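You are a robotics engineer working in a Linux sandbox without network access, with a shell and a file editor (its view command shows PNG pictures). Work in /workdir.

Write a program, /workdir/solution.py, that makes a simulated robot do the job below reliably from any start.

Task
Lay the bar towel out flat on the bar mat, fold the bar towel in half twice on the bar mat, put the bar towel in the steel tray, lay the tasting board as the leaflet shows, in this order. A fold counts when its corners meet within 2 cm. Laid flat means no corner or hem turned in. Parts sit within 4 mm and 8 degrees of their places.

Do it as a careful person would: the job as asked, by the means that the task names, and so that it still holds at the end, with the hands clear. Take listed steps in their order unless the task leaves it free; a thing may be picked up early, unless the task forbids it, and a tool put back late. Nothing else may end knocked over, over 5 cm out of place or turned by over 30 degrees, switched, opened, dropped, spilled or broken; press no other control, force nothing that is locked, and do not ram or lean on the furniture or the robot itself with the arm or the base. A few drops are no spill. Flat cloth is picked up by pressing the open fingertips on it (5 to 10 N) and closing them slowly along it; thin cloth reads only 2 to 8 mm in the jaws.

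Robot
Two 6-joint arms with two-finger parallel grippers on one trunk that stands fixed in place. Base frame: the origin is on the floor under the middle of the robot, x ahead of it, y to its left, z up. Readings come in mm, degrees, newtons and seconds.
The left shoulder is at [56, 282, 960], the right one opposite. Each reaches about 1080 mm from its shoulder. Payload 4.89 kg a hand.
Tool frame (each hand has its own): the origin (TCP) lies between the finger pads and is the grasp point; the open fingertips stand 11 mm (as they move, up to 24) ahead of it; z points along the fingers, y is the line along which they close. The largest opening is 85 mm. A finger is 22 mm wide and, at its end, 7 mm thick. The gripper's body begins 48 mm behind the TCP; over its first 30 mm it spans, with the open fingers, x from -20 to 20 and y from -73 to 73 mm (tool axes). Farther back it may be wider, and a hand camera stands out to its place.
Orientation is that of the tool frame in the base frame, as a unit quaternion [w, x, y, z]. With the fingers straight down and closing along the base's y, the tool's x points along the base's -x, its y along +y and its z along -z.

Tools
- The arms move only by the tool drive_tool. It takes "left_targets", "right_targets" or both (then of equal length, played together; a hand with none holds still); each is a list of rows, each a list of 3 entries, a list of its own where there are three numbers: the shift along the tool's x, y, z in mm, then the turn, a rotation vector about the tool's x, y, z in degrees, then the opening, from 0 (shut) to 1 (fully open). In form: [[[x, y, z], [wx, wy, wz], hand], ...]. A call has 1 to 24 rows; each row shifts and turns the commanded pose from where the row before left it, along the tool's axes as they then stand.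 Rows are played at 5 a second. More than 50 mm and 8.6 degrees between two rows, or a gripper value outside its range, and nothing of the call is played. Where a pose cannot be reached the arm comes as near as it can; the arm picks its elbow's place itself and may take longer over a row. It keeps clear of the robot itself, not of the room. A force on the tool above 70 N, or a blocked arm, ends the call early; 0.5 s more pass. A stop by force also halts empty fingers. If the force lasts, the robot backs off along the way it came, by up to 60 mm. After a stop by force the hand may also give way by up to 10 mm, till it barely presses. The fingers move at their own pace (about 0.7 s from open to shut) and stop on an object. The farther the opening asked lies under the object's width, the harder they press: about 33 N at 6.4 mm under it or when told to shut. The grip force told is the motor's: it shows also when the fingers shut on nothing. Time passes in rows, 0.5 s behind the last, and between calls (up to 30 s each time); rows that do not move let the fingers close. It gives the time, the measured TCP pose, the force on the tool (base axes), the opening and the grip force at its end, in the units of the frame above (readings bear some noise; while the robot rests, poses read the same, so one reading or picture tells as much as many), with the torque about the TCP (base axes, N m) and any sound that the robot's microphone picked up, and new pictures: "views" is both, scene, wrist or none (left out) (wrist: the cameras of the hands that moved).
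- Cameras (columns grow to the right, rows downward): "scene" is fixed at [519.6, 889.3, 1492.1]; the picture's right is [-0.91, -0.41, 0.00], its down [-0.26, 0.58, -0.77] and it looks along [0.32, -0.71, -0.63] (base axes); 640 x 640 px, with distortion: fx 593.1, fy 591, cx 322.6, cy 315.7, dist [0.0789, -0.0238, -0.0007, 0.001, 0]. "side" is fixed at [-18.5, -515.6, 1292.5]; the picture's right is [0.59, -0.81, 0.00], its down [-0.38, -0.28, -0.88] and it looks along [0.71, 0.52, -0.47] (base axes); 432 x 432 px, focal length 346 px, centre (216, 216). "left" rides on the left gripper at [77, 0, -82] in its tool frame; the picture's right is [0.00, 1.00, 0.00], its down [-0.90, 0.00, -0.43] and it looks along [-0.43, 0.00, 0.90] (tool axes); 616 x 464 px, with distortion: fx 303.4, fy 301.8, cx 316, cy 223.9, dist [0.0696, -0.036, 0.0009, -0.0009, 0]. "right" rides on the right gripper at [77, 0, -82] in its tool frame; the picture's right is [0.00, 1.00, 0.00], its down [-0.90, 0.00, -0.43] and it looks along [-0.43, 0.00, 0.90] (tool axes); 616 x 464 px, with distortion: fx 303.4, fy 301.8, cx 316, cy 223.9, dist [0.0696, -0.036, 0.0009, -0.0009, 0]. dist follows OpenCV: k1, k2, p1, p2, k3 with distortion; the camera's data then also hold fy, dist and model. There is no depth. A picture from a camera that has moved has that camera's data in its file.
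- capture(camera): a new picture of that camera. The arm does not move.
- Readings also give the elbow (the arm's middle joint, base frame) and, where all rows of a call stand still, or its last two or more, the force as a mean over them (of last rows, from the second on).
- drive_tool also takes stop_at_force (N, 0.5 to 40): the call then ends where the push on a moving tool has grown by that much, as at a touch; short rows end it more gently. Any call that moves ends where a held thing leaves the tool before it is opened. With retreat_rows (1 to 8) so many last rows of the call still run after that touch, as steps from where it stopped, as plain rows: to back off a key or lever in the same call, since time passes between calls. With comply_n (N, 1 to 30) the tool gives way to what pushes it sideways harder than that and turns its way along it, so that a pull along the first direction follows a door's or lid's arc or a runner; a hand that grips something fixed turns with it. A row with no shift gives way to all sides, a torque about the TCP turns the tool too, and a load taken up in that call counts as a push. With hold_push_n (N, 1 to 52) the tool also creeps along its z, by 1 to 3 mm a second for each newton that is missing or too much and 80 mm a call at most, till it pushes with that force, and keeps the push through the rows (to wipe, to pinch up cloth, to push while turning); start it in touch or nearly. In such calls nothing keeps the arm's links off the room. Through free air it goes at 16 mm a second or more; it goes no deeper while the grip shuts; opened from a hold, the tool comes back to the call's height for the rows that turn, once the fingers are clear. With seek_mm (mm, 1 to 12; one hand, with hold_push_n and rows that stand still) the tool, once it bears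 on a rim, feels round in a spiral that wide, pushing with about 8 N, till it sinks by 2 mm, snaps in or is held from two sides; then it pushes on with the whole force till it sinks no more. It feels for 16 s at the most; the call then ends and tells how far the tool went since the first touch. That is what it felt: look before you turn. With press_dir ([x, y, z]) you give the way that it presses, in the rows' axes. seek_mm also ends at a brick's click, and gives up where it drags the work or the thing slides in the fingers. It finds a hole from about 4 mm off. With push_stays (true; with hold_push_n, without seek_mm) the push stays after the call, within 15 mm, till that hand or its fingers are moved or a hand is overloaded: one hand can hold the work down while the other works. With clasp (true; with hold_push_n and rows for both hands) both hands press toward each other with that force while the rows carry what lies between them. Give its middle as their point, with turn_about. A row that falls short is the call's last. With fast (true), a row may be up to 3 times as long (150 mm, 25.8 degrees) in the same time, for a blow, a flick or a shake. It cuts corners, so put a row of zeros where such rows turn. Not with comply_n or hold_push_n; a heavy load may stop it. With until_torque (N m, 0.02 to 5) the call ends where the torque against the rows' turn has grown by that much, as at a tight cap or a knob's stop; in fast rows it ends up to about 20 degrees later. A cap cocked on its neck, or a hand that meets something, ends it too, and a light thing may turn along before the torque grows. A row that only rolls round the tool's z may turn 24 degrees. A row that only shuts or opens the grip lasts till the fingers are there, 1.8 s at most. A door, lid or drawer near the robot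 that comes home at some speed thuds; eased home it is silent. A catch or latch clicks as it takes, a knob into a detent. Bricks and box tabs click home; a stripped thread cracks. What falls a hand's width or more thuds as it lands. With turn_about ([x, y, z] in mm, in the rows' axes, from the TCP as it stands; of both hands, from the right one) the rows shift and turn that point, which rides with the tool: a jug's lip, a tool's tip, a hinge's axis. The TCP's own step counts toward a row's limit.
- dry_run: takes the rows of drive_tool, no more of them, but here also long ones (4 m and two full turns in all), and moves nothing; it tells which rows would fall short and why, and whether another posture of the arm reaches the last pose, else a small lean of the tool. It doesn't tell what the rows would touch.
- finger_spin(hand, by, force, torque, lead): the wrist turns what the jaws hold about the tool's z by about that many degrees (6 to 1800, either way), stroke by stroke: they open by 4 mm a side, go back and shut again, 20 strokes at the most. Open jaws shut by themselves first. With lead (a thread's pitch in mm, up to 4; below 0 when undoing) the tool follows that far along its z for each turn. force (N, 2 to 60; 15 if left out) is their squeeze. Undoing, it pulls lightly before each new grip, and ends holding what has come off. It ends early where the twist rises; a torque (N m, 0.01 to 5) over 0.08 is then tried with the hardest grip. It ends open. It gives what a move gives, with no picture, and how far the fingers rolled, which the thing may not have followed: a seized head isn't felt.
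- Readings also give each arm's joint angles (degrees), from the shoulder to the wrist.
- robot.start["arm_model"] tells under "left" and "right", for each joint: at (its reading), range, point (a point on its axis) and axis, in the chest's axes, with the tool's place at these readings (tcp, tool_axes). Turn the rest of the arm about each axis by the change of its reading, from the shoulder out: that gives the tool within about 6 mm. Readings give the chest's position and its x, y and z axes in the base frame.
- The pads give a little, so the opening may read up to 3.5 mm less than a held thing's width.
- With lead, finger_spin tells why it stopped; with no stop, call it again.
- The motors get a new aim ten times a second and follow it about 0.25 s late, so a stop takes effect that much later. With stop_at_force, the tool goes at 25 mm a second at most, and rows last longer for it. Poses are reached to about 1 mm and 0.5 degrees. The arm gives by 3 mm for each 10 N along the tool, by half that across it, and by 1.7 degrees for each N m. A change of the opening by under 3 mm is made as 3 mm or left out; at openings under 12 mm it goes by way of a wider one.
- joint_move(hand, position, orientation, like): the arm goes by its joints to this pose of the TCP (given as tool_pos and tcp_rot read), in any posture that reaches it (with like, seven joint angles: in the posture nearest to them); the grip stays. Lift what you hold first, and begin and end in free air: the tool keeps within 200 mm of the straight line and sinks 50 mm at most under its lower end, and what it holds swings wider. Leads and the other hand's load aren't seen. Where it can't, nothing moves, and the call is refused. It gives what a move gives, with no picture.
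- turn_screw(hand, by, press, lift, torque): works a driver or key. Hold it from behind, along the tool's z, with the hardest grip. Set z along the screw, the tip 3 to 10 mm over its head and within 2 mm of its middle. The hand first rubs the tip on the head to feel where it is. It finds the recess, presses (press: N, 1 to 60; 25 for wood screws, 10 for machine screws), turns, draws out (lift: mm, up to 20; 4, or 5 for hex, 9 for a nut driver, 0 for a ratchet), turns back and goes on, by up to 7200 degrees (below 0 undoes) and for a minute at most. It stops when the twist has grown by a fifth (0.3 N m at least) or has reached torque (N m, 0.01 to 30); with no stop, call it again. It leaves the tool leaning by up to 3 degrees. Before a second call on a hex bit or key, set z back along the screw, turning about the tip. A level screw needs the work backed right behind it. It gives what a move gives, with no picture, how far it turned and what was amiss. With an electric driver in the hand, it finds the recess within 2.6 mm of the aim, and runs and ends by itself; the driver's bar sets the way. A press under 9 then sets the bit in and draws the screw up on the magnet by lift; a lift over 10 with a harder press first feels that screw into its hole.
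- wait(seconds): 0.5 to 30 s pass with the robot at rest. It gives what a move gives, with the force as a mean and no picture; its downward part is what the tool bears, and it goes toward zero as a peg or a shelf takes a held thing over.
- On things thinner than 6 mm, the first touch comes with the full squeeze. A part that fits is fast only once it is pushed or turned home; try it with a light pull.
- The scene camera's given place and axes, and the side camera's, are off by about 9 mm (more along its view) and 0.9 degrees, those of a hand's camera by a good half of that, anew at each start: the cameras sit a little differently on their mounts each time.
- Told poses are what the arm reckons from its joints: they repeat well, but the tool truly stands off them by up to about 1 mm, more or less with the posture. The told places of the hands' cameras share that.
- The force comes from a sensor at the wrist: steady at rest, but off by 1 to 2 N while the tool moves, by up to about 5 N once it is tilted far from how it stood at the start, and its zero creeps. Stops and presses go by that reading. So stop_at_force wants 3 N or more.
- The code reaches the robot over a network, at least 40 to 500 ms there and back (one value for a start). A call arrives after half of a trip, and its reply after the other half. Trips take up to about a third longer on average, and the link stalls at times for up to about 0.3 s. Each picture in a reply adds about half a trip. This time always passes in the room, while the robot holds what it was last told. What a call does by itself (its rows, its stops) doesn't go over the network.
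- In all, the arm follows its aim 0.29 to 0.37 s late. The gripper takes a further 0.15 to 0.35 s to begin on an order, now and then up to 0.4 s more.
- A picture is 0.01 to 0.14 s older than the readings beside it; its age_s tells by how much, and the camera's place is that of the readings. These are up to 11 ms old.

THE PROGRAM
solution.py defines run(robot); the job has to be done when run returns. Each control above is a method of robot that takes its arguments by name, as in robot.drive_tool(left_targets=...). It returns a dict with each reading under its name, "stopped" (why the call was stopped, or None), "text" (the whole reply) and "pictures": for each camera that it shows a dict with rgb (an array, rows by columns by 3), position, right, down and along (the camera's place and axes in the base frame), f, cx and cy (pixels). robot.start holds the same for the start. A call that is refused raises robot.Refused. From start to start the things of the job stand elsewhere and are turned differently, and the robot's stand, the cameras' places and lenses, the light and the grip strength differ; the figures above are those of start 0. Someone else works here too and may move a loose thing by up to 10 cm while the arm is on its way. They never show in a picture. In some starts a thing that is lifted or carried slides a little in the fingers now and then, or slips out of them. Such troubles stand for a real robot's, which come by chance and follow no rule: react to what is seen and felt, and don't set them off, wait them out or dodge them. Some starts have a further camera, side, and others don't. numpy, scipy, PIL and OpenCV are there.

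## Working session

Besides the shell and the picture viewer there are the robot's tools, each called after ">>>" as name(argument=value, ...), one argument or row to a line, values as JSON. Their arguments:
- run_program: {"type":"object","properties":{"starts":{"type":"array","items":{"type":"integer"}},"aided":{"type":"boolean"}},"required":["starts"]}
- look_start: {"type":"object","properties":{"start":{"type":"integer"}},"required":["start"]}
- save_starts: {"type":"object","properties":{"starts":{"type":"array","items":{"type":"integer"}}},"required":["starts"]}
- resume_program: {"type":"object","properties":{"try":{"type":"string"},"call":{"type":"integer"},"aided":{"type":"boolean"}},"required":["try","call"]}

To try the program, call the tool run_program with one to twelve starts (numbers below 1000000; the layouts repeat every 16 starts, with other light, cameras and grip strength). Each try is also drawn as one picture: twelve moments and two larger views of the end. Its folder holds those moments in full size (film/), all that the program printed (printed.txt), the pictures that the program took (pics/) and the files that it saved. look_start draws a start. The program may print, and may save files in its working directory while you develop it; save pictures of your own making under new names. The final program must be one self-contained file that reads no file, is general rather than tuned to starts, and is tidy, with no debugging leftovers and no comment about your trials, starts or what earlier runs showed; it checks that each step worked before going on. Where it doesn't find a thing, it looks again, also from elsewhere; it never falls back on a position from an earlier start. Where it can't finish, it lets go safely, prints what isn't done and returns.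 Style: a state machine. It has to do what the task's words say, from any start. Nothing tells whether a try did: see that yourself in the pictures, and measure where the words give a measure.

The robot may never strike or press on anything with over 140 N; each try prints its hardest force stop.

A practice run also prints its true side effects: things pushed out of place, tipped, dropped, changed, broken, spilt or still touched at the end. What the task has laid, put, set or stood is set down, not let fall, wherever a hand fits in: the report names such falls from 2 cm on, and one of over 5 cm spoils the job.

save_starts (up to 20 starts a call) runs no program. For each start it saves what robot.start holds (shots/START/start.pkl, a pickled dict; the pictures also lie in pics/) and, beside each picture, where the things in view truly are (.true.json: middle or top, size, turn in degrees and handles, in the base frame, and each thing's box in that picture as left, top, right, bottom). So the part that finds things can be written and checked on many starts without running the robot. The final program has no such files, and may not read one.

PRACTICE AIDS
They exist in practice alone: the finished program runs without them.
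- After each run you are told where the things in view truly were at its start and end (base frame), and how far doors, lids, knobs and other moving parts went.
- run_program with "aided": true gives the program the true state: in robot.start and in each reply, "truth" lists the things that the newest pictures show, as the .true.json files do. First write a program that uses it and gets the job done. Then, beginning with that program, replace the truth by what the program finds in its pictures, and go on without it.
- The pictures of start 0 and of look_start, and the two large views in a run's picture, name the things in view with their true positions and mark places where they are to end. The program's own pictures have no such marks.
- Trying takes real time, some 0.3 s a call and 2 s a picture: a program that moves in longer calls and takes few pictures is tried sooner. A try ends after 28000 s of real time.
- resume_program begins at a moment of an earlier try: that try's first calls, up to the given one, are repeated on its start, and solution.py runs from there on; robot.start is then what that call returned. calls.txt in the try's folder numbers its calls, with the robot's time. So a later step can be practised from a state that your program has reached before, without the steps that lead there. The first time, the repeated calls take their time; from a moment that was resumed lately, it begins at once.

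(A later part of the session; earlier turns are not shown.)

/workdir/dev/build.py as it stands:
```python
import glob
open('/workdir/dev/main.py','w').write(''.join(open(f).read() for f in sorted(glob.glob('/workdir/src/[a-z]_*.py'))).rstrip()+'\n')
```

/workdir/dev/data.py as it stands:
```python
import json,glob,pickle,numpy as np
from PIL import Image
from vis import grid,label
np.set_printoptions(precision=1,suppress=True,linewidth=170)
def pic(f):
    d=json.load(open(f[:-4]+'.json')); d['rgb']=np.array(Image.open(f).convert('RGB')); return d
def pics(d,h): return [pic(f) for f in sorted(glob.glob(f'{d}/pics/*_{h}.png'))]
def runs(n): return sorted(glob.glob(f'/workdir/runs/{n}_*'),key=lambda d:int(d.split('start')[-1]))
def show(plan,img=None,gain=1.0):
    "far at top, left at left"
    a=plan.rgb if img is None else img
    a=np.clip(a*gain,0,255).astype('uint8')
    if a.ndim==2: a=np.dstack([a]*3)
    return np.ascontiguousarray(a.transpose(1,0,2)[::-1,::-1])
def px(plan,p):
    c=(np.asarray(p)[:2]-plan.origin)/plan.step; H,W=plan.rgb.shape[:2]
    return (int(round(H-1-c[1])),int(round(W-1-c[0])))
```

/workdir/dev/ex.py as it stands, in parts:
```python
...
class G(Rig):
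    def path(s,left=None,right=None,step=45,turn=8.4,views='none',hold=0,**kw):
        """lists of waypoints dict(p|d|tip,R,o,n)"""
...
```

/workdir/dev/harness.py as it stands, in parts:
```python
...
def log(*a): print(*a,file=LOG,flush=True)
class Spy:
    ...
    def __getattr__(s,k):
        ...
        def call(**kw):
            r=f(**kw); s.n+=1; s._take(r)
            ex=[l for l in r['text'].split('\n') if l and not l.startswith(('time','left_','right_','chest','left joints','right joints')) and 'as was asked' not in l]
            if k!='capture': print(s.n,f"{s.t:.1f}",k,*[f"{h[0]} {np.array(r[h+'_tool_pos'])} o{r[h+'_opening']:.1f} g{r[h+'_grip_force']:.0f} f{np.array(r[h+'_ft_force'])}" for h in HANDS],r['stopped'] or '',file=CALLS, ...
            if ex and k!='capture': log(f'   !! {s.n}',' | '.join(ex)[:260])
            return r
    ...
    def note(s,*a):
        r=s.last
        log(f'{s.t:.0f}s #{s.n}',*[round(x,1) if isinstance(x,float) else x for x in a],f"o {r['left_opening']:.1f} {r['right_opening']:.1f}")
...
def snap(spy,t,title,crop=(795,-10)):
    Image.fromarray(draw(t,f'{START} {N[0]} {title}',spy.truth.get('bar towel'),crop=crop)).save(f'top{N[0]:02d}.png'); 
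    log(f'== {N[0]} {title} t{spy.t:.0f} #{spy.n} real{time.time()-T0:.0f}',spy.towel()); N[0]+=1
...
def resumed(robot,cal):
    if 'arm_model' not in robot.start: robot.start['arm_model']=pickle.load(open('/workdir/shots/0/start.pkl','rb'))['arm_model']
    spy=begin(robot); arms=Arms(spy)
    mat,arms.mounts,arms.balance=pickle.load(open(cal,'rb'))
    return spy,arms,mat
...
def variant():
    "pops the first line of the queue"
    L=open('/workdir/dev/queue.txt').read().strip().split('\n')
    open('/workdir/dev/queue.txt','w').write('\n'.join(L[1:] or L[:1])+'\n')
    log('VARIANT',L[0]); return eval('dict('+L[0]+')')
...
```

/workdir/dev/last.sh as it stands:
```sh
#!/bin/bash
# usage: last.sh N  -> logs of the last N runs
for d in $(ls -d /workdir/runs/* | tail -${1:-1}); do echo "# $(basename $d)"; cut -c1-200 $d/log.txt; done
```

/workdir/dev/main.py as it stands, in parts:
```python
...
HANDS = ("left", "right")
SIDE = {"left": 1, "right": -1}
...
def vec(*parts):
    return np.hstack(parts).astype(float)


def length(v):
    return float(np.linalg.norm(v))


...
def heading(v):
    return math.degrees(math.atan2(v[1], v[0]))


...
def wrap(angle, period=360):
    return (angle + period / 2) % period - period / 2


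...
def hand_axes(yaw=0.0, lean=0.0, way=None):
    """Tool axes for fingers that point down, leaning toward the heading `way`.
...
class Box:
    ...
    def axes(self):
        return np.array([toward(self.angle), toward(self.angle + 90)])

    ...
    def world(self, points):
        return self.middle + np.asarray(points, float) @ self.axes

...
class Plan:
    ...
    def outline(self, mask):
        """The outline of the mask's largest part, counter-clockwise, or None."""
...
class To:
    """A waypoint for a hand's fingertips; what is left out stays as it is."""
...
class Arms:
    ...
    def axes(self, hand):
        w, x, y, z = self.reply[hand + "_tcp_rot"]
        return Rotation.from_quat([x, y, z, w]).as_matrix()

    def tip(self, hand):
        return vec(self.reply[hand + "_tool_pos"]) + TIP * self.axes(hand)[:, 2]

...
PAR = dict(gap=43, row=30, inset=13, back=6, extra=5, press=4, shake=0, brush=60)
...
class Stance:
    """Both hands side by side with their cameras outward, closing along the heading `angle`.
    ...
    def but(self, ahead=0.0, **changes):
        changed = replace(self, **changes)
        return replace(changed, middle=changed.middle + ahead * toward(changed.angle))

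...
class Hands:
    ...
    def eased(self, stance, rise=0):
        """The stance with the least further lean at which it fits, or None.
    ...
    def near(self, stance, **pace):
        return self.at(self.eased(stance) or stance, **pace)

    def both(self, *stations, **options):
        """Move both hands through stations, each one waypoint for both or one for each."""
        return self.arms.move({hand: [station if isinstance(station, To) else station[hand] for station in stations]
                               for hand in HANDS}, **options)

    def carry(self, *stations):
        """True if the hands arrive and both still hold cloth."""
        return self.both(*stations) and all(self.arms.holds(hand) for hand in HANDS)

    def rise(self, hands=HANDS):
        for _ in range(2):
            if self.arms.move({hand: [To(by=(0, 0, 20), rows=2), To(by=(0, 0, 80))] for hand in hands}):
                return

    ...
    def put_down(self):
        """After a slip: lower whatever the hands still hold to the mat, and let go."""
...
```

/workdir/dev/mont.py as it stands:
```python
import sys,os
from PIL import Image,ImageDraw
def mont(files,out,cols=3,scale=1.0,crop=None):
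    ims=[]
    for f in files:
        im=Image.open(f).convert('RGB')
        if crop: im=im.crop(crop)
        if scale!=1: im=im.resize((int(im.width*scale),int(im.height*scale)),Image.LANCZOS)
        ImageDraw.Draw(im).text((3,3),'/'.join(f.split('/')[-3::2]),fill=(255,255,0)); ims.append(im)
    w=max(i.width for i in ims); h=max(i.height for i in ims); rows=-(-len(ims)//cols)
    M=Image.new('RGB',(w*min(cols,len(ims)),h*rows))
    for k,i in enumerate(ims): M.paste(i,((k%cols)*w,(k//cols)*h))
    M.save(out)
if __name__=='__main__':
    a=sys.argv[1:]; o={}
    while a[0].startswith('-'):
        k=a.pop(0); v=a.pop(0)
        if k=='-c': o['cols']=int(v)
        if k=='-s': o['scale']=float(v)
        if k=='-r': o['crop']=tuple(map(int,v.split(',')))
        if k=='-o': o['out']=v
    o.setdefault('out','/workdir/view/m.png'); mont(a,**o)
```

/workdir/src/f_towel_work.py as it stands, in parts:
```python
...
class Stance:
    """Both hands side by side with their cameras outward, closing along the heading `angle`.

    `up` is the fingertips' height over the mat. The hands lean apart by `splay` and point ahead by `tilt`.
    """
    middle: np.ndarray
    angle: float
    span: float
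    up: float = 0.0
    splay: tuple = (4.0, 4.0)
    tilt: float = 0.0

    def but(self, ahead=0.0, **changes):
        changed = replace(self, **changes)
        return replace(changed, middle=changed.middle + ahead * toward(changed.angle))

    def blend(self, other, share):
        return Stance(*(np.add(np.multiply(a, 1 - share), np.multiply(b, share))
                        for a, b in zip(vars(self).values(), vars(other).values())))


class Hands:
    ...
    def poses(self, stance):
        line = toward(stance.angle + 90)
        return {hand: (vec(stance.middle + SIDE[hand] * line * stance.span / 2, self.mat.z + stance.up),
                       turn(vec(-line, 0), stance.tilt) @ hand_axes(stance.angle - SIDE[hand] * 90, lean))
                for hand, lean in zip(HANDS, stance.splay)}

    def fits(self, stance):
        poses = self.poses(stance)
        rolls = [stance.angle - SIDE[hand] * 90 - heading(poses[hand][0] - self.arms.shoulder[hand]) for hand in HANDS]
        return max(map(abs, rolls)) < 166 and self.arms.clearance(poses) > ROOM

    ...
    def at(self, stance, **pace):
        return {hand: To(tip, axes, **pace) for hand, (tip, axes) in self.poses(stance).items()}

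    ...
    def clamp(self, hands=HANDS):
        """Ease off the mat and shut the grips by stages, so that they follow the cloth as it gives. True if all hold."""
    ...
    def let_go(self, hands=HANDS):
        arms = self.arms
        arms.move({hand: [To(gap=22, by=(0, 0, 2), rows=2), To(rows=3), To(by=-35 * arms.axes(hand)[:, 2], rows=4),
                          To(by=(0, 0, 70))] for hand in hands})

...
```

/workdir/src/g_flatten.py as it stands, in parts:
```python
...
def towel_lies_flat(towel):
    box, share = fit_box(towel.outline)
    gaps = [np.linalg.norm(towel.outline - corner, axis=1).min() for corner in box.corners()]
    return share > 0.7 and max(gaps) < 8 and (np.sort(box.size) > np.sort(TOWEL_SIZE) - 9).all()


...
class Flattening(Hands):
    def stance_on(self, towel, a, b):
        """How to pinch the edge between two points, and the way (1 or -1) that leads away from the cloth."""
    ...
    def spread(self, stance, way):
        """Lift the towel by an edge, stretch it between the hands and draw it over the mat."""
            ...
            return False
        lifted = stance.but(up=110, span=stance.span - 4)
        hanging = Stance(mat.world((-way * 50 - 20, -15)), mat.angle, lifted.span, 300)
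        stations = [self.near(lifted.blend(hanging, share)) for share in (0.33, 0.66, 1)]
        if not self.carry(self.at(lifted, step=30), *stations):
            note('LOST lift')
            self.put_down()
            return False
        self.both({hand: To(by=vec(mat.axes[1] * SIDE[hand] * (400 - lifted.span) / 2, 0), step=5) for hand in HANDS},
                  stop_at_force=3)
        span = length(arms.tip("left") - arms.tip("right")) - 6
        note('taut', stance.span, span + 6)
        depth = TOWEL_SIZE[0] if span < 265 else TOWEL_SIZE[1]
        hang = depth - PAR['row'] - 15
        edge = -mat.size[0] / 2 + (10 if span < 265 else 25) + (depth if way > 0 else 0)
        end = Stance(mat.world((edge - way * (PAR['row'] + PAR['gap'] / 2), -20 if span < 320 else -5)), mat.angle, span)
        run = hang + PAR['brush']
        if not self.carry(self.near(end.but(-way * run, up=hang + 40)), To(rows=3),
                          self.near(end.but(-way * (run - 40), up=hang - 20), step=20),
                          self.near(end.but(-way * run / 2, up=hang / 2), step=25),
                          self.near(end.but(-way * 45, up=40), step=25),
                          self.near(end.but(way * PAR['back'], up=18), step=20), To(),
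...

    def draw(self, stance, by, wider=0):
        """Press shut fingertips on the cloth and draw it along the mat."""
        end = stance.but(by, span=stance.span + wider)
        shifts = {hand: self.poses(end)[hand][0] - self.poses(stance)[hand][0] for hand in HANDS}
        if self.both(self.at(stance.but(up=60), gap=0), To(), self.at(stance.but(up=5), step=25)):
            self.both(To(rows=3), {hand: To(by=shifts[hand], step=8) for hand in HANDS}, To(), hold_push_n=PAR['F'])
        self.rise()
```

View /workdir/view/m.png

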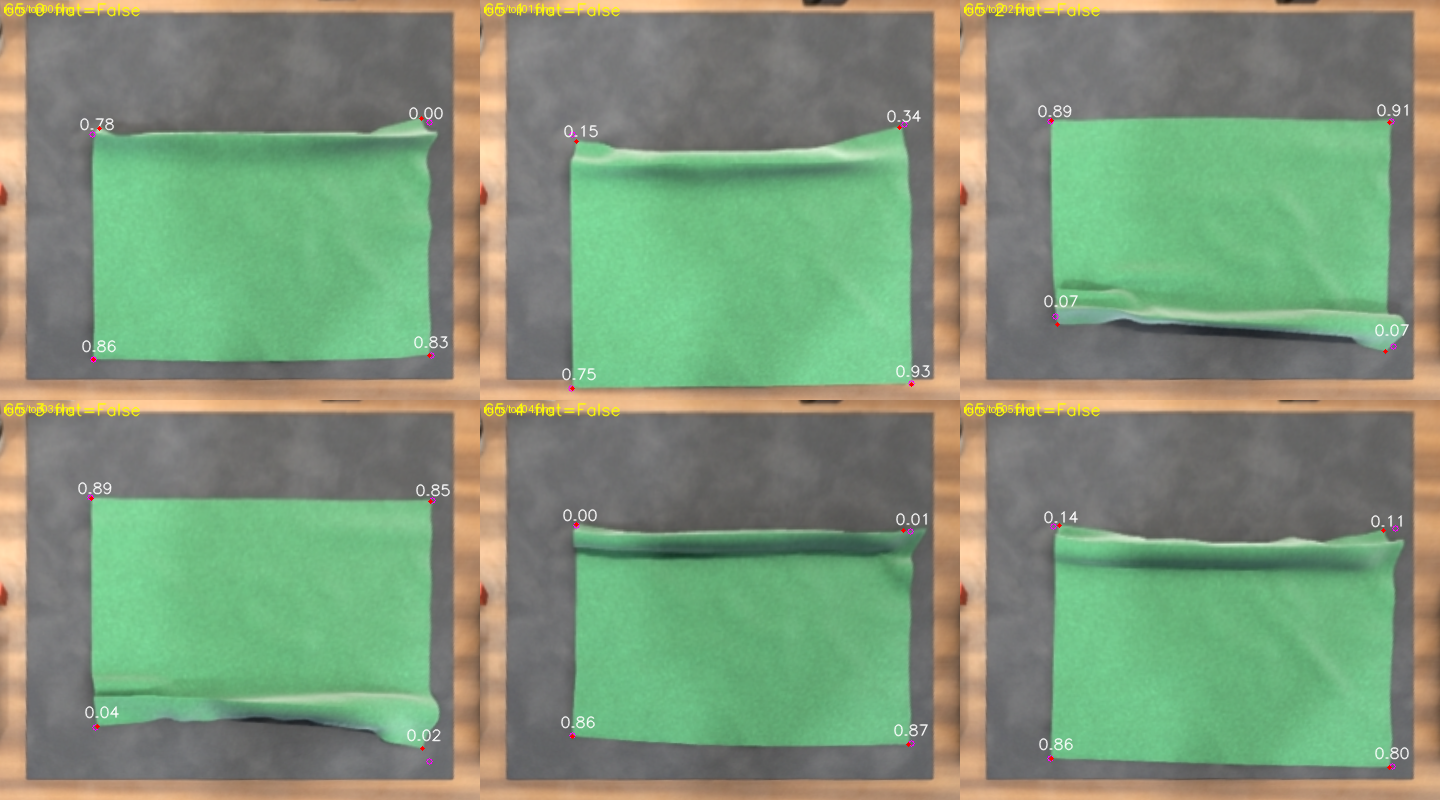

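```bash
cd /workdir; python3 - <<'E'
p='src/g_flatten.py'; s=open(p).read()
a=s.index("        hang = depth - PAR['row'] - 15"); b=s.index("    def draw(")
s=s[:a]+'''        hang = depth - 2 * PAR['row']
        edge = -mat.size[0] / 2 + 12 + (min(depth + PAR['drag'] - 10, 300) if way > 0 else 0)
        end = Stance(mat.world((edge - way * PAR['row'], -20 if span < 320 else -5)), mat.angle, span)
        run = hang + PAR['brush']
        if not self.carry(self.near(end.but(-way * run, up=hang + 45)), To(rows=3),
                          self.near(end.but(-way * (run - 40), up=hang - 15), step=20),
                          self.near(end.but(-way * run / 2, up=hang / 2), step=25),
                          self.near(end.but(-way * 45, up=40), step=25),
                          self.near(end.but(way * PAR['back'], up=22), step=20), To(),
                          self.near(end.but(up=PAR['low']), rows=2)):
            note('LOST lay')
            self.put_down()
            return False
        self.both(To(gap=30, by=vec(way * mat.axes[0] * 12, 0), rows=3), To(rows=3))
        self.rise()
        return True

'''+s[b:]
open(p,'w').write(s)
E
cat > solution.py <<'E'
import sys
sys.path.insert(0,'/workdir/dev')
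from harness import *
def run(robot):
    spy,arms,mat=resumed(robot,'/workdir/runs/010_start65/cal.pkl'); mat.z=744
    w=Flattening(arms,mat); V=variant(); PAR.update(V)
    def see():
        t=w.see(); snap(spy,t,f'flat={towel_lies_flat(t)}'); return t
    def edge(t,way):
        cs=sorted(t.corners,key=lambda c:-c.clean+0.004*-way*c.point[0])[:2]
        return cs[0].point,cs[1].point
    def drag(t,way,d):
        a,b=edge(t,way); ang=wrap(heading(b-a)+90,180)
        w.draw(w.eased(Stance((a+b)/2,ang,length(b-a)-36).but(-way*14)),way*d,6)
    t=w.see()
    for way in (-1,1):
        w.spread(*w.stance_on(t,*edge(t,way))); t=see()
        drag(t,-way,PAR['drag']); t=see()
E
cat > dev/queue.txt <<'E'
F=3,row=30,gap=43,drag=70,low=6,back=8
F=3,row=17,gap=28,drag=45,low=6,back=4
E
python3 dev/build.py
```

```text
(no output)
```

>>> resume_program(
  try="023_start65",
  call=95,
  aided=true,
)

```text
start 65: the program ran to its end; ended at 371 s after 30 calls; force stops 0; side effects: none; picture: runs/025_start65/film.png
truly, at the start (base frame, mm): bar towel middle [945.0, -341.0, 761.0], its own corners [[885.0, -362.0, 741.0], [950.0, -431.0, 759.0], [985.0, -422.0, 744.0], [872.0, -274.0, 741.0]], 20% lying open; bar mat top [800.0, -10.0, 744.0], turned -90.0 degrees; towel tray top [725.0, -375.0, 744.0], turned -90.0 degrees; yellow taster glass middle [930.0, 329.0, 776.0], turned -81.0 degrees; yellow name block middle [849.0, 390.0, 756.0], turned -112.0 degrees; red taster glass middle [944.0, 486.0, 776.0], turned -79.0 degrees; red name block middle [800.0, 247.0, 756.0], turned -99.0 degrees; black taster glass middle [954.0, 247.0, 776.0], turned -100.0 degrees; black name block middle [843.0, 460.0, 756.0], turned -49.0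 degrees; blue taster glass middle [951.0, 413.0, 776.0], turned -109.0 degrees; blue name block middle [820.0, 312.0, 756.0], turned -109.0 degrees; steel tray middle [725.0, -375.0, 751.0], turned -90.0 degrees
truly, at the end (base frame, mm): bar towel middle [760.0, -31.0, 747.0], its own corners [[629.0, -191.0, 745.0], [883.0, -199.0, 745.0], [886.0, 136.0, 745.0], [632.0, 130.0, 745.0]], 93% lying open; bar mat top [800.0, -10.0, 744.0], turned -90.0 degrees; towel tray top [725.0, -375.0, 744.0], turned -90.0 degrees; yellow taster glass middle [930.0, 329.0, 776.0], turned -81.0 degrees; yellow name block middle [849.0, 390.0, 756.0], turned -112.0 degrees; red taster glass middle [944.0, 486.0, 776.0], turned -79.0 degrees; red name block middle [800.0, 247.0, 756.0], turned -99.0 degrees; black taster glass middle [954.0, 247.0, 776.0], turned -100.0 degrees; black name block middle [843.0, 460.0, 756.0], turned -49.0 degrees; blue taster glass middle [951.0, 413.0, 776.0], turned -109.0 degrees; blue name block middle [820.0, 312.0, 756.0], turned -109.0 degrees
```

>>> resume_program(
  try="023_start65",
  call=95,
  aided=true,
)

```text
start 65: the program ran to its end; ended at 350 s after 21 calls; force stops 0; side effects: none; picture: runs/026_start65/film.png
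truly, at the start (base frame, mm): bar towel middle [945.0, -341.0, 761.0], its own corners [[885.0, -362.0, 741.0], [950.0, -431.0, 759.0], [985.0, -422.0, 744.0], [872.0, -274.0, 741.0]], 20% lying open; bar mat top [800.0, -10.0, 744.0], turned -90.0 degrees; towel tray top [725.0, -375.0, 744.0], turned -90.0 degrees; yellow taster glass middle [930.0, 329.0, 776.0], turned -81.0 degrees; yellow name block middle [849.0, 390.0, 756.0], turned -112.0 degrees; red taster glass middle [944.0, 486.0, 776.0], turned -79.0 degrees; red name block middle [800.0, 247.0, 756.0], turned -99.0 degrees; black taster glass middle [954.0, 247.0, 776.0], turned -100.0 degrees; black name block middle [843.0, 460.0, 756.0], turned -49.0 degrees; blue taster glass middle [951.0, 413.0, 776.0], turned -109.0 degrees; blue name block middle [820.0, 312.0, 756.0], turned -109.0 degrees; steel tray middle [725.0, -375.0, 751.0], turned -90.0 degrees
truly, at the end (base frame, mm): bar towel middle [737.0, -31.0, 747.0], its own corners [[615.0, -202.0, 745.0], [870.0, -190.0, 747.0], [847.0, 125.0, 745.0], [607.0, 136.0, 743.0]], 94% lying open; bar mat top [800.0, -10.0, 744.0], turned -90.0 degrees; towel tray top [725.0, -375.0, 744.0], turned -90.0 degrees; yellow taster glass middle [930.0, 329.0, 776.0], turned -81.0 degrees; yellow name block middle [849.0, 390.0, 756.0], turned -112.0 degrees; red taster glass middle [944.0, 486.0, 776.0], turned -79.0 degrees; red name block middle [800.0, 247.0, 756.0], turned -99.0 degrees; black taster glass middle [954.0, 247.0, 776.0], turned -100.0 degrees; black name block middle [843.0, 460.0, 756.0], turned -49.0 degrees; blue taster glass middle [951.0, 413.0, 776.0], turned -109.0 degrees; blue name block middle [820.0, 312.0,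 756.0], turned -109.0 degrees
```

```bash
cd /workdir; dev/last.sh 2 | sed 's/np.float64//g' | grep -v grip; python3 dev/mont.py -c 4 -s 0.8 runs/02[56]_start65/top*.png
```

```text
# 025_start65
VARIANT F=3,row=30,gap=43,drag=70,low=6,back=8
304s #7 taut 312.5 321.3 o 2.3 2.3
== 0 flat=False t317 #12 real114 (635 -191 748) (859 -197 745) (858 140 745) (638 136 745) open 0.86 top 775
== 1 flat=False t329 #16 real133 (640 -195 745) (890 -195 745) (878 140 745) (635 130 745) open 0.94 top 767
345s #21 taut 310.8 314.4 o 2.3 2.3
== 2 flat=False t358 #26 real210 (696 -196 745) (918 -195 746) (930 130 745) (698 135 745) open 0.84 top 775
== 3 flat=False t371 #30 real230 (629 -191 745) (883 -199 745) (886 136 745) (632 130 745) open 0.93 top 762
# 026_start65
VARIANT F=3,row=17,gap=28,drag=45,low=6,back=4
298s #5 MISS o 0.0 0.0
== 0 flat=False t304 #7 real90 (642 -199 745) (877 -191 745) (866 132 746) (637 137 745) open 0.85 top 773
== 1 flat=False t315 #11 real123 (650 -202 745) (902 -176 745) (860 129 745) (635 134 745) open 0.89 top 770
332s #15 MISS o 2.3 0.0
== 2 flat=False t338 #17 real200 (657 -199 745) (897 -179 745) (846 128 745) (649 135 745) open 0.86 top 764
== 3 flat=False t350 #21 real227 (615 -202 745) (870 -190 747) (847 125 745) (607 136 743) open 0.94 top 772
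```

View /workdir/view/m.png

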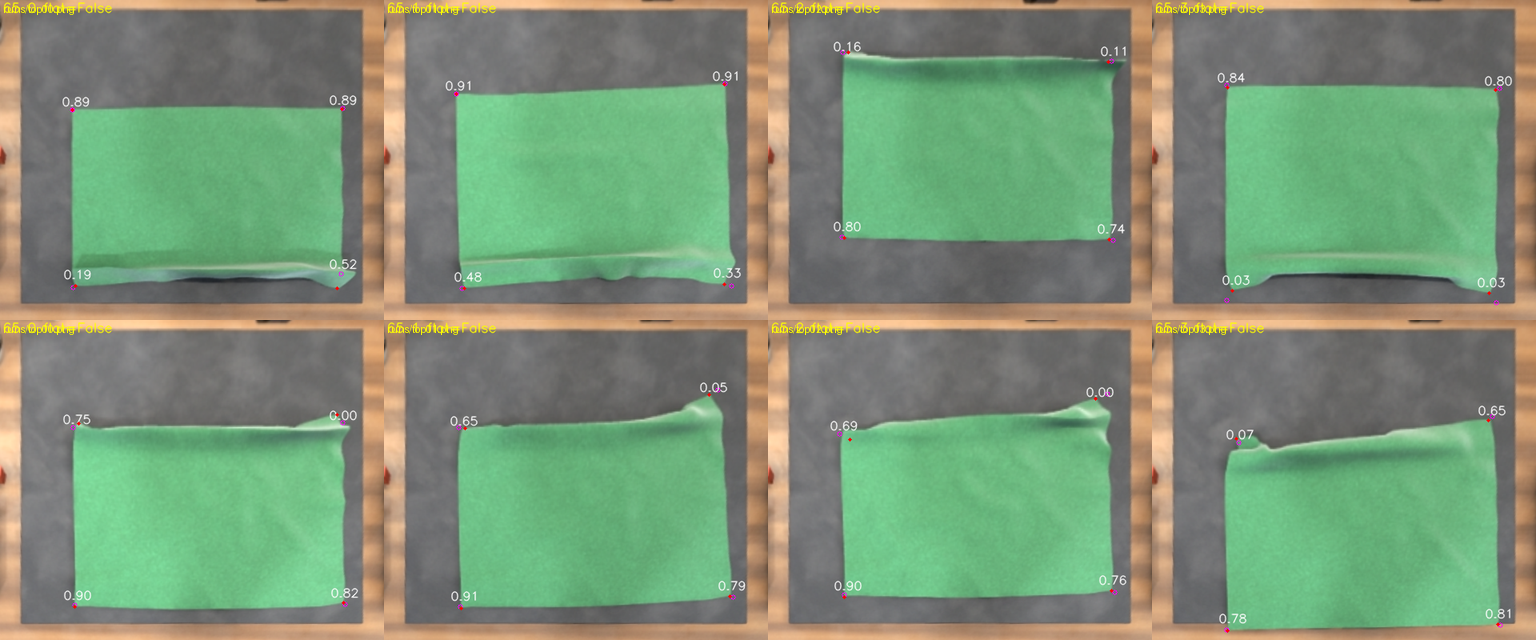

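```bash
cd /workdir; sed -n '12,16p;26,30p' runs/025_start65/spy.txt; grep -n '!!' runs/025_start65/log.txt; sed -n '2,5p' runs/026_start65/spy.txt
```

```text
12 316.9 drive_tool l [ 721.  129. 1138.] o84.8 g0 f[-0.  0. -1.] r [ 720. -152. 1138.] o85.3 g0 f[ 0.  1. -0.] 
13 321.1 drive_tool l [843. 125. 772.] o0.0 g22 f[ 0. -1.  1.] r [ 848. -181.  773.] o0.0 g23 f[0. 1. 0.] 
14 324.4 drive_tool l [912. 129. 768.] o0.0 g21 f[-5. -0.  4.] r [ 918. -183.  768.] o0.0 g23 f[-1.  1.  1.] 
15 325.9 drive_tool l [914. 129. 866.] o0.0 g21 f[-1. -0. -1.] r [ 918. -183.  867.] o0.0 g24 f[ 0.  1. -0.] 
16 329.1 drive_tool l [ 722.  129. 1139.] o85.3 g0 f[-0. -1. -1.] r [ 720. -151. 1138.] o85.3 g0 f[ 0.  1. -0.] 
26 358.5 drive_tool l [ 721.  128. 1139.] o85.3 g0 f[ 0. -0.  0.] r [ 720. -152. 1138.] o85.3 g0 f[ 1.  1. -0.] 
27 362.6 drive_tool l [712. 120. 773.] o0.0 g23 f[-0. -2.  1.] r [ 710. -183.  773.] o0.0 g23 f[0. 0. 0.] 
28 365.9 drive_tool l [642. 123. 770.] o0.0 g24 f[ 2. -2.  4.] r [ 641. -186.  770.] o0.0 g24 f[3. 2. 4.] 
29 367.5 drive_tool l [642. 123. 868.] o0.0 g24 f[-0. -0. -0.] r [ 640. -186.  868.] o0.0 g24 f[ 1.  0. -0.] 
30 370.6 drive_tool l [ 720.  129. 1138.] o85.3 g0 f[-0. -1. -0.] r [ 720. -150. 1138.] o85.3 g0 f[ 1.  1. -0.] 
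2 285.6 drive_tool l [655. 128. 774.] o27.9 g0 f[-0. -1.  0.] r [ 658. -191.  774.] o28.3 g0 f[0. 1. 0.] 
3 288.3 drive_tool l [656. 128. 770.] o14.5 g2 f[2. 1. 6.] r [ 658. -191.  770.] o14.1 g2 f[-1.  0.  6.] 
4 295.4 drive_tool l [655. 128. 769.] o0.0 g10 f[-0. -0.  4.] r [ 658. -191.  770.] o0.0 g6 f[0. 1. 2.] 
5 297.8 drive_tool l [655. 128. 770.] o0.0 g23 f[-1.  0.  0.] r [ 658. -191.  771.] o0.0 g23 f[ 0.  1. -0.] 
```

```bash
cd /workdir; python3 - <<'E'
p='src/f_towel_work.py'; s=open(p).read()
s=s.replace("    tilt: float = 0.0\n","    tilt: float = 0.0\n    twist: float = 0.0\n")
s=s.replace("hand_axes(stance.angle - SIDE[hand] * 90, lean))","hand_axes(stance.angle - SIDE[hand] * (90 + stance.twist), lean))")
s=s.replace("rolls = [stance.angle - SIDE[hand] * 90 - heading","rolls = [stance.angle - SIDE[hand] * (90 + stance.twist) - heading")
open(p,'w').write(s)
E
cat > dev/xlay.py <<'E'
from harness import *
def edge(t,way):
    cs=sorted(t.corners,key=lambda c:-c.clean-0.004*way*c.point[0])[:2]
    return cs[0].point,cs[1].point
def xlay(w,t,way,twist,a_in,b_in,gap,slide=(0,0),tilt=0,low=4,relax=6,back=4,splay=0):
    "a_in: inset along the edge, b_in: across it"
    arms,mat=w.arms,w.mat
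    a,b=edge(t,way); ang=wrap(heading(b-a)+90,180)
    s=Stance((a+b)/2,ang,length(b-a)-2*a_in,twist=twist,splay=(0,0)).but(-way*b_in)
    s=w.eased(s,rise=100)
    w.both(w.at(s.but(up=60),gap=gap),To(),w.at(s.but(up=4),step=25))
    e=s.but(-way*slide[1],span=s.span-2*slide[0])
    w.both(To(rows=3),{h:To(gap=14,rows=6,by=w.poses(e)[h][0]-w.poses(s)[h][0]) for h in HANDS},hold_push_n=5)
    if not w.clamp(): main.note('MISS'); w.let_go(); return
    lifted=e.but(up=110,span=e.span-4)
    hanging=Stance(mat.world((-way*50-20,-15)),mat.angle,lifted.span,280,twist=twist)
    if not w.carry(w.at(lifted,step=30),w.near(hanging)): main.note('LOST'); w.put_down(); return
    w.both({h:To(by=vec(mat.axes[1]*SIDE[h]*40,0),step=5) for h in HANDS},stop_at_force=3)
    span=length(arms.tip('left')-arms.tip('right'))-relax; main.note('taut',e.span,span+relax)
    hang=250-b_in-10; run=hang+60
    end=Stance(mat.world((-35+way*(125-b_in),-20)),mat.angle,span,twist=twist)
    w.carry(w.near(end.but(-way*run,up=hang+35)),To(rows=3),w.near(end.but(-way*(run-40),up=hang-15),step=20),
        w.near(end.but(-way*run/2,up=hang/2),step=25),w.near(end.but(-way*45,up=40,tilt=-way*tilt),step=25),
        w.near(end.but(way*back,up=18,tilt=-way*tilt,splay=(splay,splay)),step=20),w.near(end.but(up=low,tilt=-way*tilt,splay=(splay,splay)),rows=2),To(rows=2))
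    w.both(To(gap=34,rows=3),To(rows=3)); w.rise()
E
cat > solution.py <<'E'
import sys
sys.path.insert(0,'/workdir/dev')
from xlay import *
def run(robot):
    spy,arms,mat=resumed(robot,'/workdir/runs/010_start65/cal.pkl'); mat.z=744
    w=Flattening(arms,mat)
    t=w.see(); way=-1
    for name,tw,V in (('sq',45,dict(a_in=9,b_in=9,gap=58,slide=(6,6))),('sq',45,dict(a_in=9,b_in=9,gap=58,slide=(6,6))),
                      ('p3',-45,dict(a_in=17,b_in=17,gap=40)),('p3',-45,dict(a_in=17,b_in=17,gap=40))):
        xlay(w,t,way,tw*way,**V); t=w.see(); snap(spy,t,name); way=-way
E
python3 dev/build.py
```

```text
(no output)
```

>>> resume_program(
  try="023_start65",
  call=95,
  aided=true,
)

```text
start 65: the program ran to its end; ended at 384 s after 32 calls; force stops 1, the hardest at 70 N; side effects: none; picture: runs/027_start65/film.png
truly, at the start (base frame, mm): bar towel middle [945.0, -341.0, 761.0], its own corners [[885.0, -362.0, 741.0], [950.0, -431.0, 759.0], [985.0, -422.0, 744.0], [872.0, -274.0, 741.0]], 20% lying open; bar mat top [800.0, -10.0, 744.0], turned -90.0 degrees; towel tray top [725.0, -375.0, 744.0], turned -90.0 degrees; yellow taster glass middle [930.0, 329.0, 776.0], turned -81.0 degrees; yellow name block middle [849.0, 390.0, 756.0], turned -112.0 degrees; red taster glass middle [944.0, 486.0, 776.0], turned -79.0 degrees; red name block middle [800.0, 247.0, 756.0], turned -99.0 degrees; black taster glass middle [954.0, 247.0, 776.0], turned -100.0 degrees; black name block middle [843.0, 460.0, 756.0], turned -49.0 degrees; blue taster glass middle [951.0, 413.0, 776.0], turned -109.0 degrees; blue name block middle [820.0, 312.0, 756.0], turned -109.0 degrees; steel tray middle [725.0, -375.0, 751.0],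 turned -90.0 degrees
truly, at the end (base frame, mm): bar towel middle [770.0, -25.0, 747.0], its own corners [[653.0, -193.0, 745.0], [888.0, -162.0, 745.0], [890.0, 141.0, 746.0], [657.0, 129.0, 745.0]], 91% lying open; bar mat top [800.0, -10.0, 744.0], turned -90.0 degrees; towel tray top [725.0, -375.0, 744.0], turned -90.0 degrees; yellow taster glass middle [930.0, 329.0, 776.0], turned -81.0 degrees; yellow name block middle [849.0, 390.0, 756.0], turned -112.0 degrees; red taster glass middle [944.0, 486.0, 776.0], turned -79.0 degrees; red name block middle [800.0, 247.0, 756.0], turned -99.0 degrees; black taster glass middle [954.0, 247.0, 776.0], turned -100.0 degrees; black name block middle [843.0, 460.0, 756.0], turned -49.0 degrees; blue taster glass middle [951.0, 413.0, 776.0], turned -109.0 degrees; blue name block middle [820.0, 312.0, 756.0], turned -109.0 degrees
```

```bash
cd /workdir; dev/last.sh 1 | sed 's/np.float64//g'; python3 dev/mont.py -c 4 -s 0.8 runs/027_start65/top*.png
```

```text
# 027_start65
291s #4 grip 29.1 29.0 o 1.7 2.3
   !! 6 stops so far: 1, the hardest at 70 N | stopped in row 4 (left hand): the force on the tool passed its limit at 70 N (the readings are from after the stop); the commanded pose is now the measur
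295s #6 taut 308.5 318.7 o 1.7 2.3
   !! 7 stops so far: 1, the hardest at 70 N
   !! 8 stops so far: 1, the hardest at 70 N
   !! 9 stops so far: 1, the hardest at 70 N
   !! 10 stops so far: 1, the hardest at 70 N
   !! 11 stops so far: 1, the hardest at 70 N
== 0 sq t309 #11 real119 (645 -199 745) (881 -200 748) (884 138 745) (651 108 745) open 0.93 top 762
   !! 12 stops so far: 1, the hardest at 70 N
   !! 13 stops so far: 1, the hardest at 70 N
   !! 14 stops so far: 1, the hardest at 70 N
325s #14 grip 13.7 28.9 o 2.7 1.7
   !! 15 stops so far: 1, the hardest at 70 N
328s #15 grip 28.1 28.8 o 2.3 1.7
   !! 16 stops so far: 1, the hardest at 70 N
   !! 17 stops so far: 1, the hardest at 70 N
332s #17 taut 310.9 319.0 o 2.3 1.3
   !! 18 stops so far: 1, the hardest at 70 N
   !! 19 stops so far: 1, the hardest at 70 N
   !! 20 stops so far: 1, the hardest at 70 N
   !! 21 stops so far: 1, the hardest at 70 N
   !! 22 stops so far: 1, the hardest at 70 N
== 1 sq t348 #22 real269 (651 -199 745) (888 -179 745) (886 143 751) (653 135 745) open 0.86 top 771
   !! 23 stops so far: 1, the hardest at 70 N
   !! 24 stops so far: 1, the hardest at 70 N
   !! 25 stops so far: 1, the hardest at 70 N
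360s #25 grip 28.7 23.5 o 2.3 0.0
360s #25 MISS o 2.3 0.0
   !! 26 stops so far: 1, the hardest at 70 N
   !! 27 stops so far: 1, the hardest at 70 N
== 2 p3 t368 #27 real326 (653 -194 745) (887 -179 745) (890 143 753) (657 129 745) open 0.89 top 769
   !! 28 stops so far: 1, the hardest at 70 N
   !! 29 stops so far: 1, the hardest at 70 N
   !! 30 stops so far: 1, the hardest at 70 N
379s #30 grip 23.6 29.0 o 0.0 1.7
379s #30 MISS o 0.0 1.7
   !! 31 stops so far: 1, the hardest at 70 N
   !! 32 stops so far: 1, the hardest at 70 N
== 3 p3 t384 #32 real384 (653 -193 745) (888 -162 745) (890 141 746) (657 129 745) open 0.91 top 762
```

View /workdir/view/m.png

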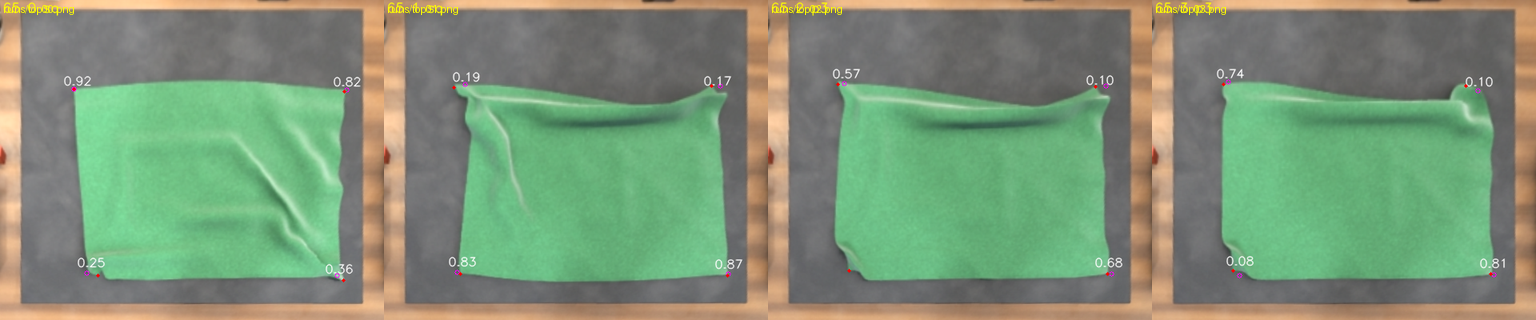

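```bash
cd /workdir; sed -i "s/if l and not l.startswith(('time',/if l and not l.startswith(('stops so far','hardest press','time',/" dev/harness.py
sed -i 's|/ 2, 0), step=5) for hand in HANDS},|/ 2, 0), step=2.5) for hand in HANDS},|' src/g_flatten.py
cat > solution.py <<'E'
import sys
sys.path.insert(0,'/workdir/dev')
from xlay import *
def run(robot):
    spy,arms,mat=resumed(robot,'/workdir/runs/010_start65/cal.pkl'); mat.z=744
    w=Flattening(arms,mat); PAR.update(F=6,row=30,gap=43,drag=0,low=6,back=8)
    def see(n):
        t=w.see(); snap(spy,t,f'{n} flat={towel_lies_flat(t)}'); return t
    def stroke(t,way,d,wide):
        O=t.outline-t.middle
        a,b=[t.outline[(O@vec(way,s*0.7)).argmax()] for s in (1,-1)]
        ang=wrap(heading(b-a)+90,180); log('tips',a,b)
        w.draw(w.eased(Stance((a+b)/2,ang,length(b-a)-20).but(-way*7)),way*d,wide)
    t=w.see()
    stroke(t,1,35,30); t=see('s')
    stroke(t,1,20,30); t=see('s')
    w.spread(*w.stance_on(t,*edge(t,1))); t=see('lay')
    stroke(t,1,35,30); t=see('s')
E
python3 dev/build.py
```

```text
(no output)
```

>>> resume_program(
  try="023_start65",
  call=95,
  aided=true,
)

```text
start 65: the program ran to its end; ended at 349 s after 23 calls; force stops 0; side effects: none; picture: runs/028_start65/film.png
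truly, at the start (base frame, mm): bar towel middle [945.0, -341.0, 761.0], its own corners [[885.0, -362.0, 741.0], [950.0, -431.0, 759.0], [985.0, -422.0, 744.0], [872.0, -274.0, 741.0]], 20% lying open; bar mat top [800.0, -10.0, 744.0], turned -90.0 degrees; towel tray top [725.0, -375.0, 744.0], turned -90.0 degrees; yellow taster glass middle [930.0, 329.0, 776.0], turned -81.0 degrees; yellow name block middle [849.0, 390.0, 756.0], turned -112.0 degrees; red taster glass middle [944.0, 486.0, 776.0], turned -79.0 degrees; red name block middle [800.0, 247.0, 756.0], turned -99.0 degrees; black taster glass middle [954.0, 247.0, 776.0], turned -100.0 degrees; black name block middle [843.0, 460.0, 756.0], turned -49.0 degrees; blue taster glass middle [951.0, 413.0, 776.0], turned -109.0 degrees; blue name block middle [820.0, 312.0, 756.0], turned -109.0 degrees; steel tray middle [725.0, -375.0, 751.0], turned -90.0 degrees
truly, at the end (base frame, mm): bar towel middle [767.0, -21.0, 747.0], its own corners [[637.0, -181.0, 745.0], [852.0, -187.0, 745.0], [861.0, 133.0, 745.0], [657.0, 154.0, 745.0]], 86% lying open; bar mat top [800.0, -10.0, 744.0], turned -90.0 degrees; towel tray top [725.0, -375.0, 744.0], turned -90.0 degrees; yellow taster glass middle [930.0, 329.0, 776.0], turned -81.0 degrees; yellow name block middle [849.0, 390.0, 756.0], turned -112.0 degrees; red taster glass middle [944.0, 486.0, 776.0], turned -79.0 degrees; red name block middle [800.0, 247.0, 756.0], turned -99.0 degrees; black taster glass middle [954.0, 247.0, 776.0], turned -100.0 degrees; black name block middle [843.0, 460.0, 756.0], turned -49.0 degrees; blue taster glass middle [951.0, 413.0, 776.0], turned -109.0 degrees; blue name block middle [820.0, 312.0,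 756.0], turned -109.0 degrees
```

```bash
cd /workdir; dev/last.sh 1 | sed 's/np.float64//g'; python3 dev/mont.py -c 4 -s 0.8 runs/028_start65/top*.png; sed -n '2,4p' runs/028_start65/spy.txt
```

```text
# 028_start65
tips [865. 133.] [ 866. -195.]
== 0 s flat=False t293 #5 real40 (648 -208 745) (899 -194 745) (866 125 745) (643 129 745) open 0.89 top 771
tips [872. 127.] [ 899. -194.]
== 1 s flat=False t305 #9 real69 (662 -219 745) (916 -204 745) (870 117 745) (651 118 745) open 0.9 top 768
319s #12 grip 29.3 29.0 o 2.3 2.3
324s #14 taut 306.2 315.9 o 2.3 2.3
== 2 lay flat=False t337 #19 real203 (637 -181 745) (856 -187 745) (864 140 747) (657 154 745) open 0.86 top 778
tips [879. 137.] [ 860. -194.]
== 3 s flat=False t349 #23 real235 (637 -181 745) (852 -187 745) (861 133 745) (657 154 745) open 0.86 top 769
2 285.6 drive_tool l [857. 125. 774.] o0.0 g23 f[0. 1. 5.] r [ 859. -188.  773.] o0.0 g23 f[0. 1. 0.] 
3 288.1 drive_tool l [889. 138. 768.] o0.0 g23 f[-6. -2.  8.] r [ 892. -202.  770.] o0.0 g23 f[-4.  4.  6.] 
4 289.8 drive_tool l [891. 139. 864.] o0.0 g23 f[-0. -1. -1.] r [ 893. -202.  866.] o0.0 g24 f[ 0.  1. -0.] 
```

View /workdir/view/m.png

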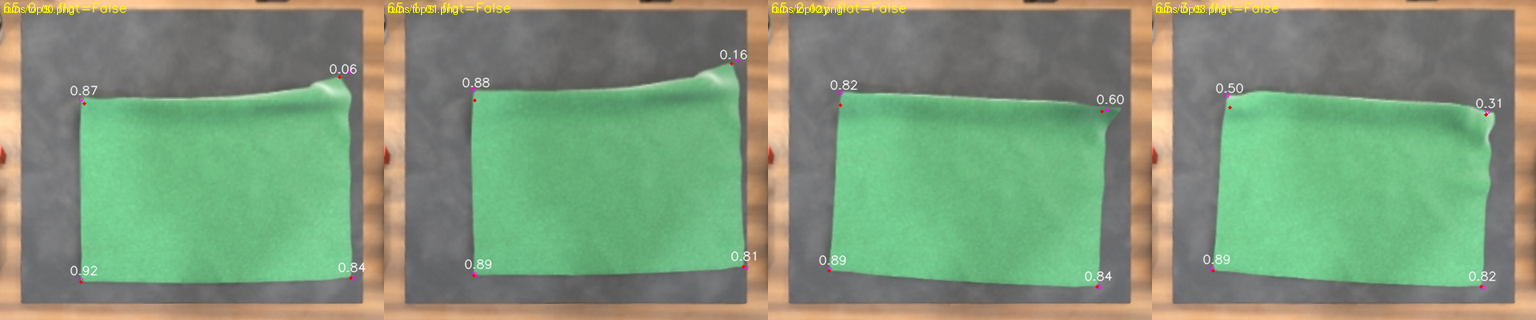

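```bash
cd /workdir; python3 - <<'E'
p='src/g_flatten.py'; s=open(p).read()
s=s.replace("def draw(self, stance, by, wider=0):","def draw(self, stance, by, wider=0, gap=0):")
s=s.replace("self.at(stance.but(up=60), gap=0), To(), self.at(stance.but(up=5), step=25)","self.at(stance.but(up=60), gap=gap), To(), self.at(stance.but(up=5 - gap / 12), step=25)")
open(p,'w').write(s)
E
cat > solution.py <<'E'
import sys
sys.path.insert(0,'/workdir/dev')
from xlay import *
def run(robot):
    spy,arms,mat=resumed(robot,'/workdir/runs/010_start65/cal.pkl'); mat.z=744
    w=Flattening(arms,mat); PAR.update(F=6,row=30,gap=43,drag=70,low=6,back=8)
    def see(n):
        t=w.see(); snap(spy,t,f'{n} flat={towel_lies_flat(t)}'); return t
    def pts(t,way):
        O=t.outline-t.middle
        return [min(t.corners,key=lambda c:length(c.point-t.outline[(O@vec(way,s*0.7)).argmax()])).point for s in (1,-1)]
    def drag(t,way,d,mode):
        a,b=pts(t,way); ang=wrap(heading(b-a)+90,180)
        if mode=='shut': w.draw(w.eased(Stance((a+b)/2,ang,length(b-a)-24).but(-way*4)),way*d,10)
        else: w.draw(Stance((a+b)/2,ang,length(b-a)-24-77,twist=-90,splay=(0,0),tilt=8 if way>0 else 0).but(-way*9),way*d,6,70)
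    t=w.see(); way=-1
    for mode in ('shut','shut','open','open'):
        w.spread(*w.stance_on(t,*pts(t,way))); t=see('lay')
        drag(t,-way,70,mode); t=see(mode); way=-way
E
python3 dev/build.py
```

```text
(no output)
```

>>> resume_program(
  try="023_start65",
  call=95,
  aided=true,
)

```text
start 65: the program ran to its end; ended at 451 s after 58 calls; force stops 0; side effects: none; picture: runs/029_start65/film.png
truly, at the start (base frame, mm): bar towel middle [945.0, -341.0, 761.0], its own corners [[885.0, -362.0, 741.0], [950.0, -431.0, 759.0], [985.0, -422.0, 744.0], [872.0, -274.0, 741.0]], 20% lying open; bar mat top [800.0, -10.0, 744.0], turned -90.0 degrees; towel tray top [725.0, -375.0, 744.0], turned -90.0 degrees; yellow taster glass middle [930.0, 329.0, 776.0], turned -81.0 degrees; yellow name block middle [849.0, 390.0, 756.0], turned -112.0 degrees; red taster glass middle [944.0, 486.0, 776.0], turned -79.0 degrees; red name block middle [800.0, 247.0, 756.0], turned -99.0 degrees; black taster glass middle [954.0, 247.0, 776.0], turned -100.0 degrees; black name block middle [843.0, 460.0, 756.0], turned -49.0 degrees; blue taster glass middle [951.0, 413.0, 776.0], turned -109.0 degrees; blue name block middle [820.0, 312.0, 756.0], turned -109.0 degrees; steel tray middle [725.0, -375.0, 751.0], turned -90.0 degrees
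truly, at the end (base frame, mm): bar towel middle [763.0, -32.0, 745.0], its own corners [[635.0, -202.0, 745.0], [891.0, -200.0, 748.0], [892.0, 134.0, 745.0], [635.0, 136.0, 745.0]], 100% lying open; bar mat top [800.0, -10.0, 744.0], turned -90.0 degrees; towel tray top [725.0, -375.0, 744.0], turned -90.0 degrees; yellow taster glass middle [930.0, 329.0, 776.0], turned -81.0 degrees; yellow name block middle [849.0, 390.0, 756.0], turned -112.0 degrees; red taster glass middle [944.0, 486.0, 776.0], turned -79.0 degrees; red name block middle [800.0, 247.0, 756.0], turned -99.0 degrees; black taster glass middle [954.0, 247.0, 776.0], turned -100.0 degrees; black name block middle [843.0, 460.0, 756.0], turned -49.0 degrees; blue taster glass middle [951.0, 413.0, 776.0], turned -109.0 degrees; blue name block middle [820.0, 312.0, 756.0], turned -109.0 degrees
```

```bash
cd /workdir; dev/last.sh 1 | sed 's/np.float64//g' | grep -v grip; python3 dev/mont.py -c 4 -s 0.8 runs/029_start65/top*.png
```

```text
# 029_start65
301s #6 taut 312.5 320.4 o 2.3 2.3
== 0 lay flat=False t314 #11 real167 (639 -192 745) (860 -197 745) (858 140 745) (637 135 745) open 0.85 top 776
== 1 shut flat=True t326 #15 real204 (670 -198 745) (927 -198 745) (923 141 745) (666 137 745) open 1.0 top 752
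342s #20 taut 314.6 316.9 o 2.3 2.3
== 2 lay flat=False t355 #25 real325 (697 -199 745) (919 -196 745) (933 128 745) (696 136 745) open 0.85 top 775
== 3 shut flat=True t367 #29 real359 (630 -203 745) (888 -201 747) (888 134 745) (632 136 745) open 1.0 top 751
389s #35 taut 314.9 319.1 o 2.3 2.3
== 4 lay flat=False t402 #40 real527 (633 -196 745) (859 -198 745) (857 138 745) (637 134 745) open 0.85 top 773
== 5 open flat=True t413 #44 real555 (669 -198 745) (926 -199 745) (923 138 745) (668 135 745) open 1.0 top 752
427s #49 taut 316.1 317.8 o 2.3 2.3
== 6 lay flat=False t440 #54 real676 (699 -200 745) (921 -197 746) (926 134 745) (698 134 745) open 0.89 top 775
== 7 open flat=True t451 #58 real706 (635 -202 745) (891 -200 748) (892 134 745) (635 136 745) open 1.0 top 751
```

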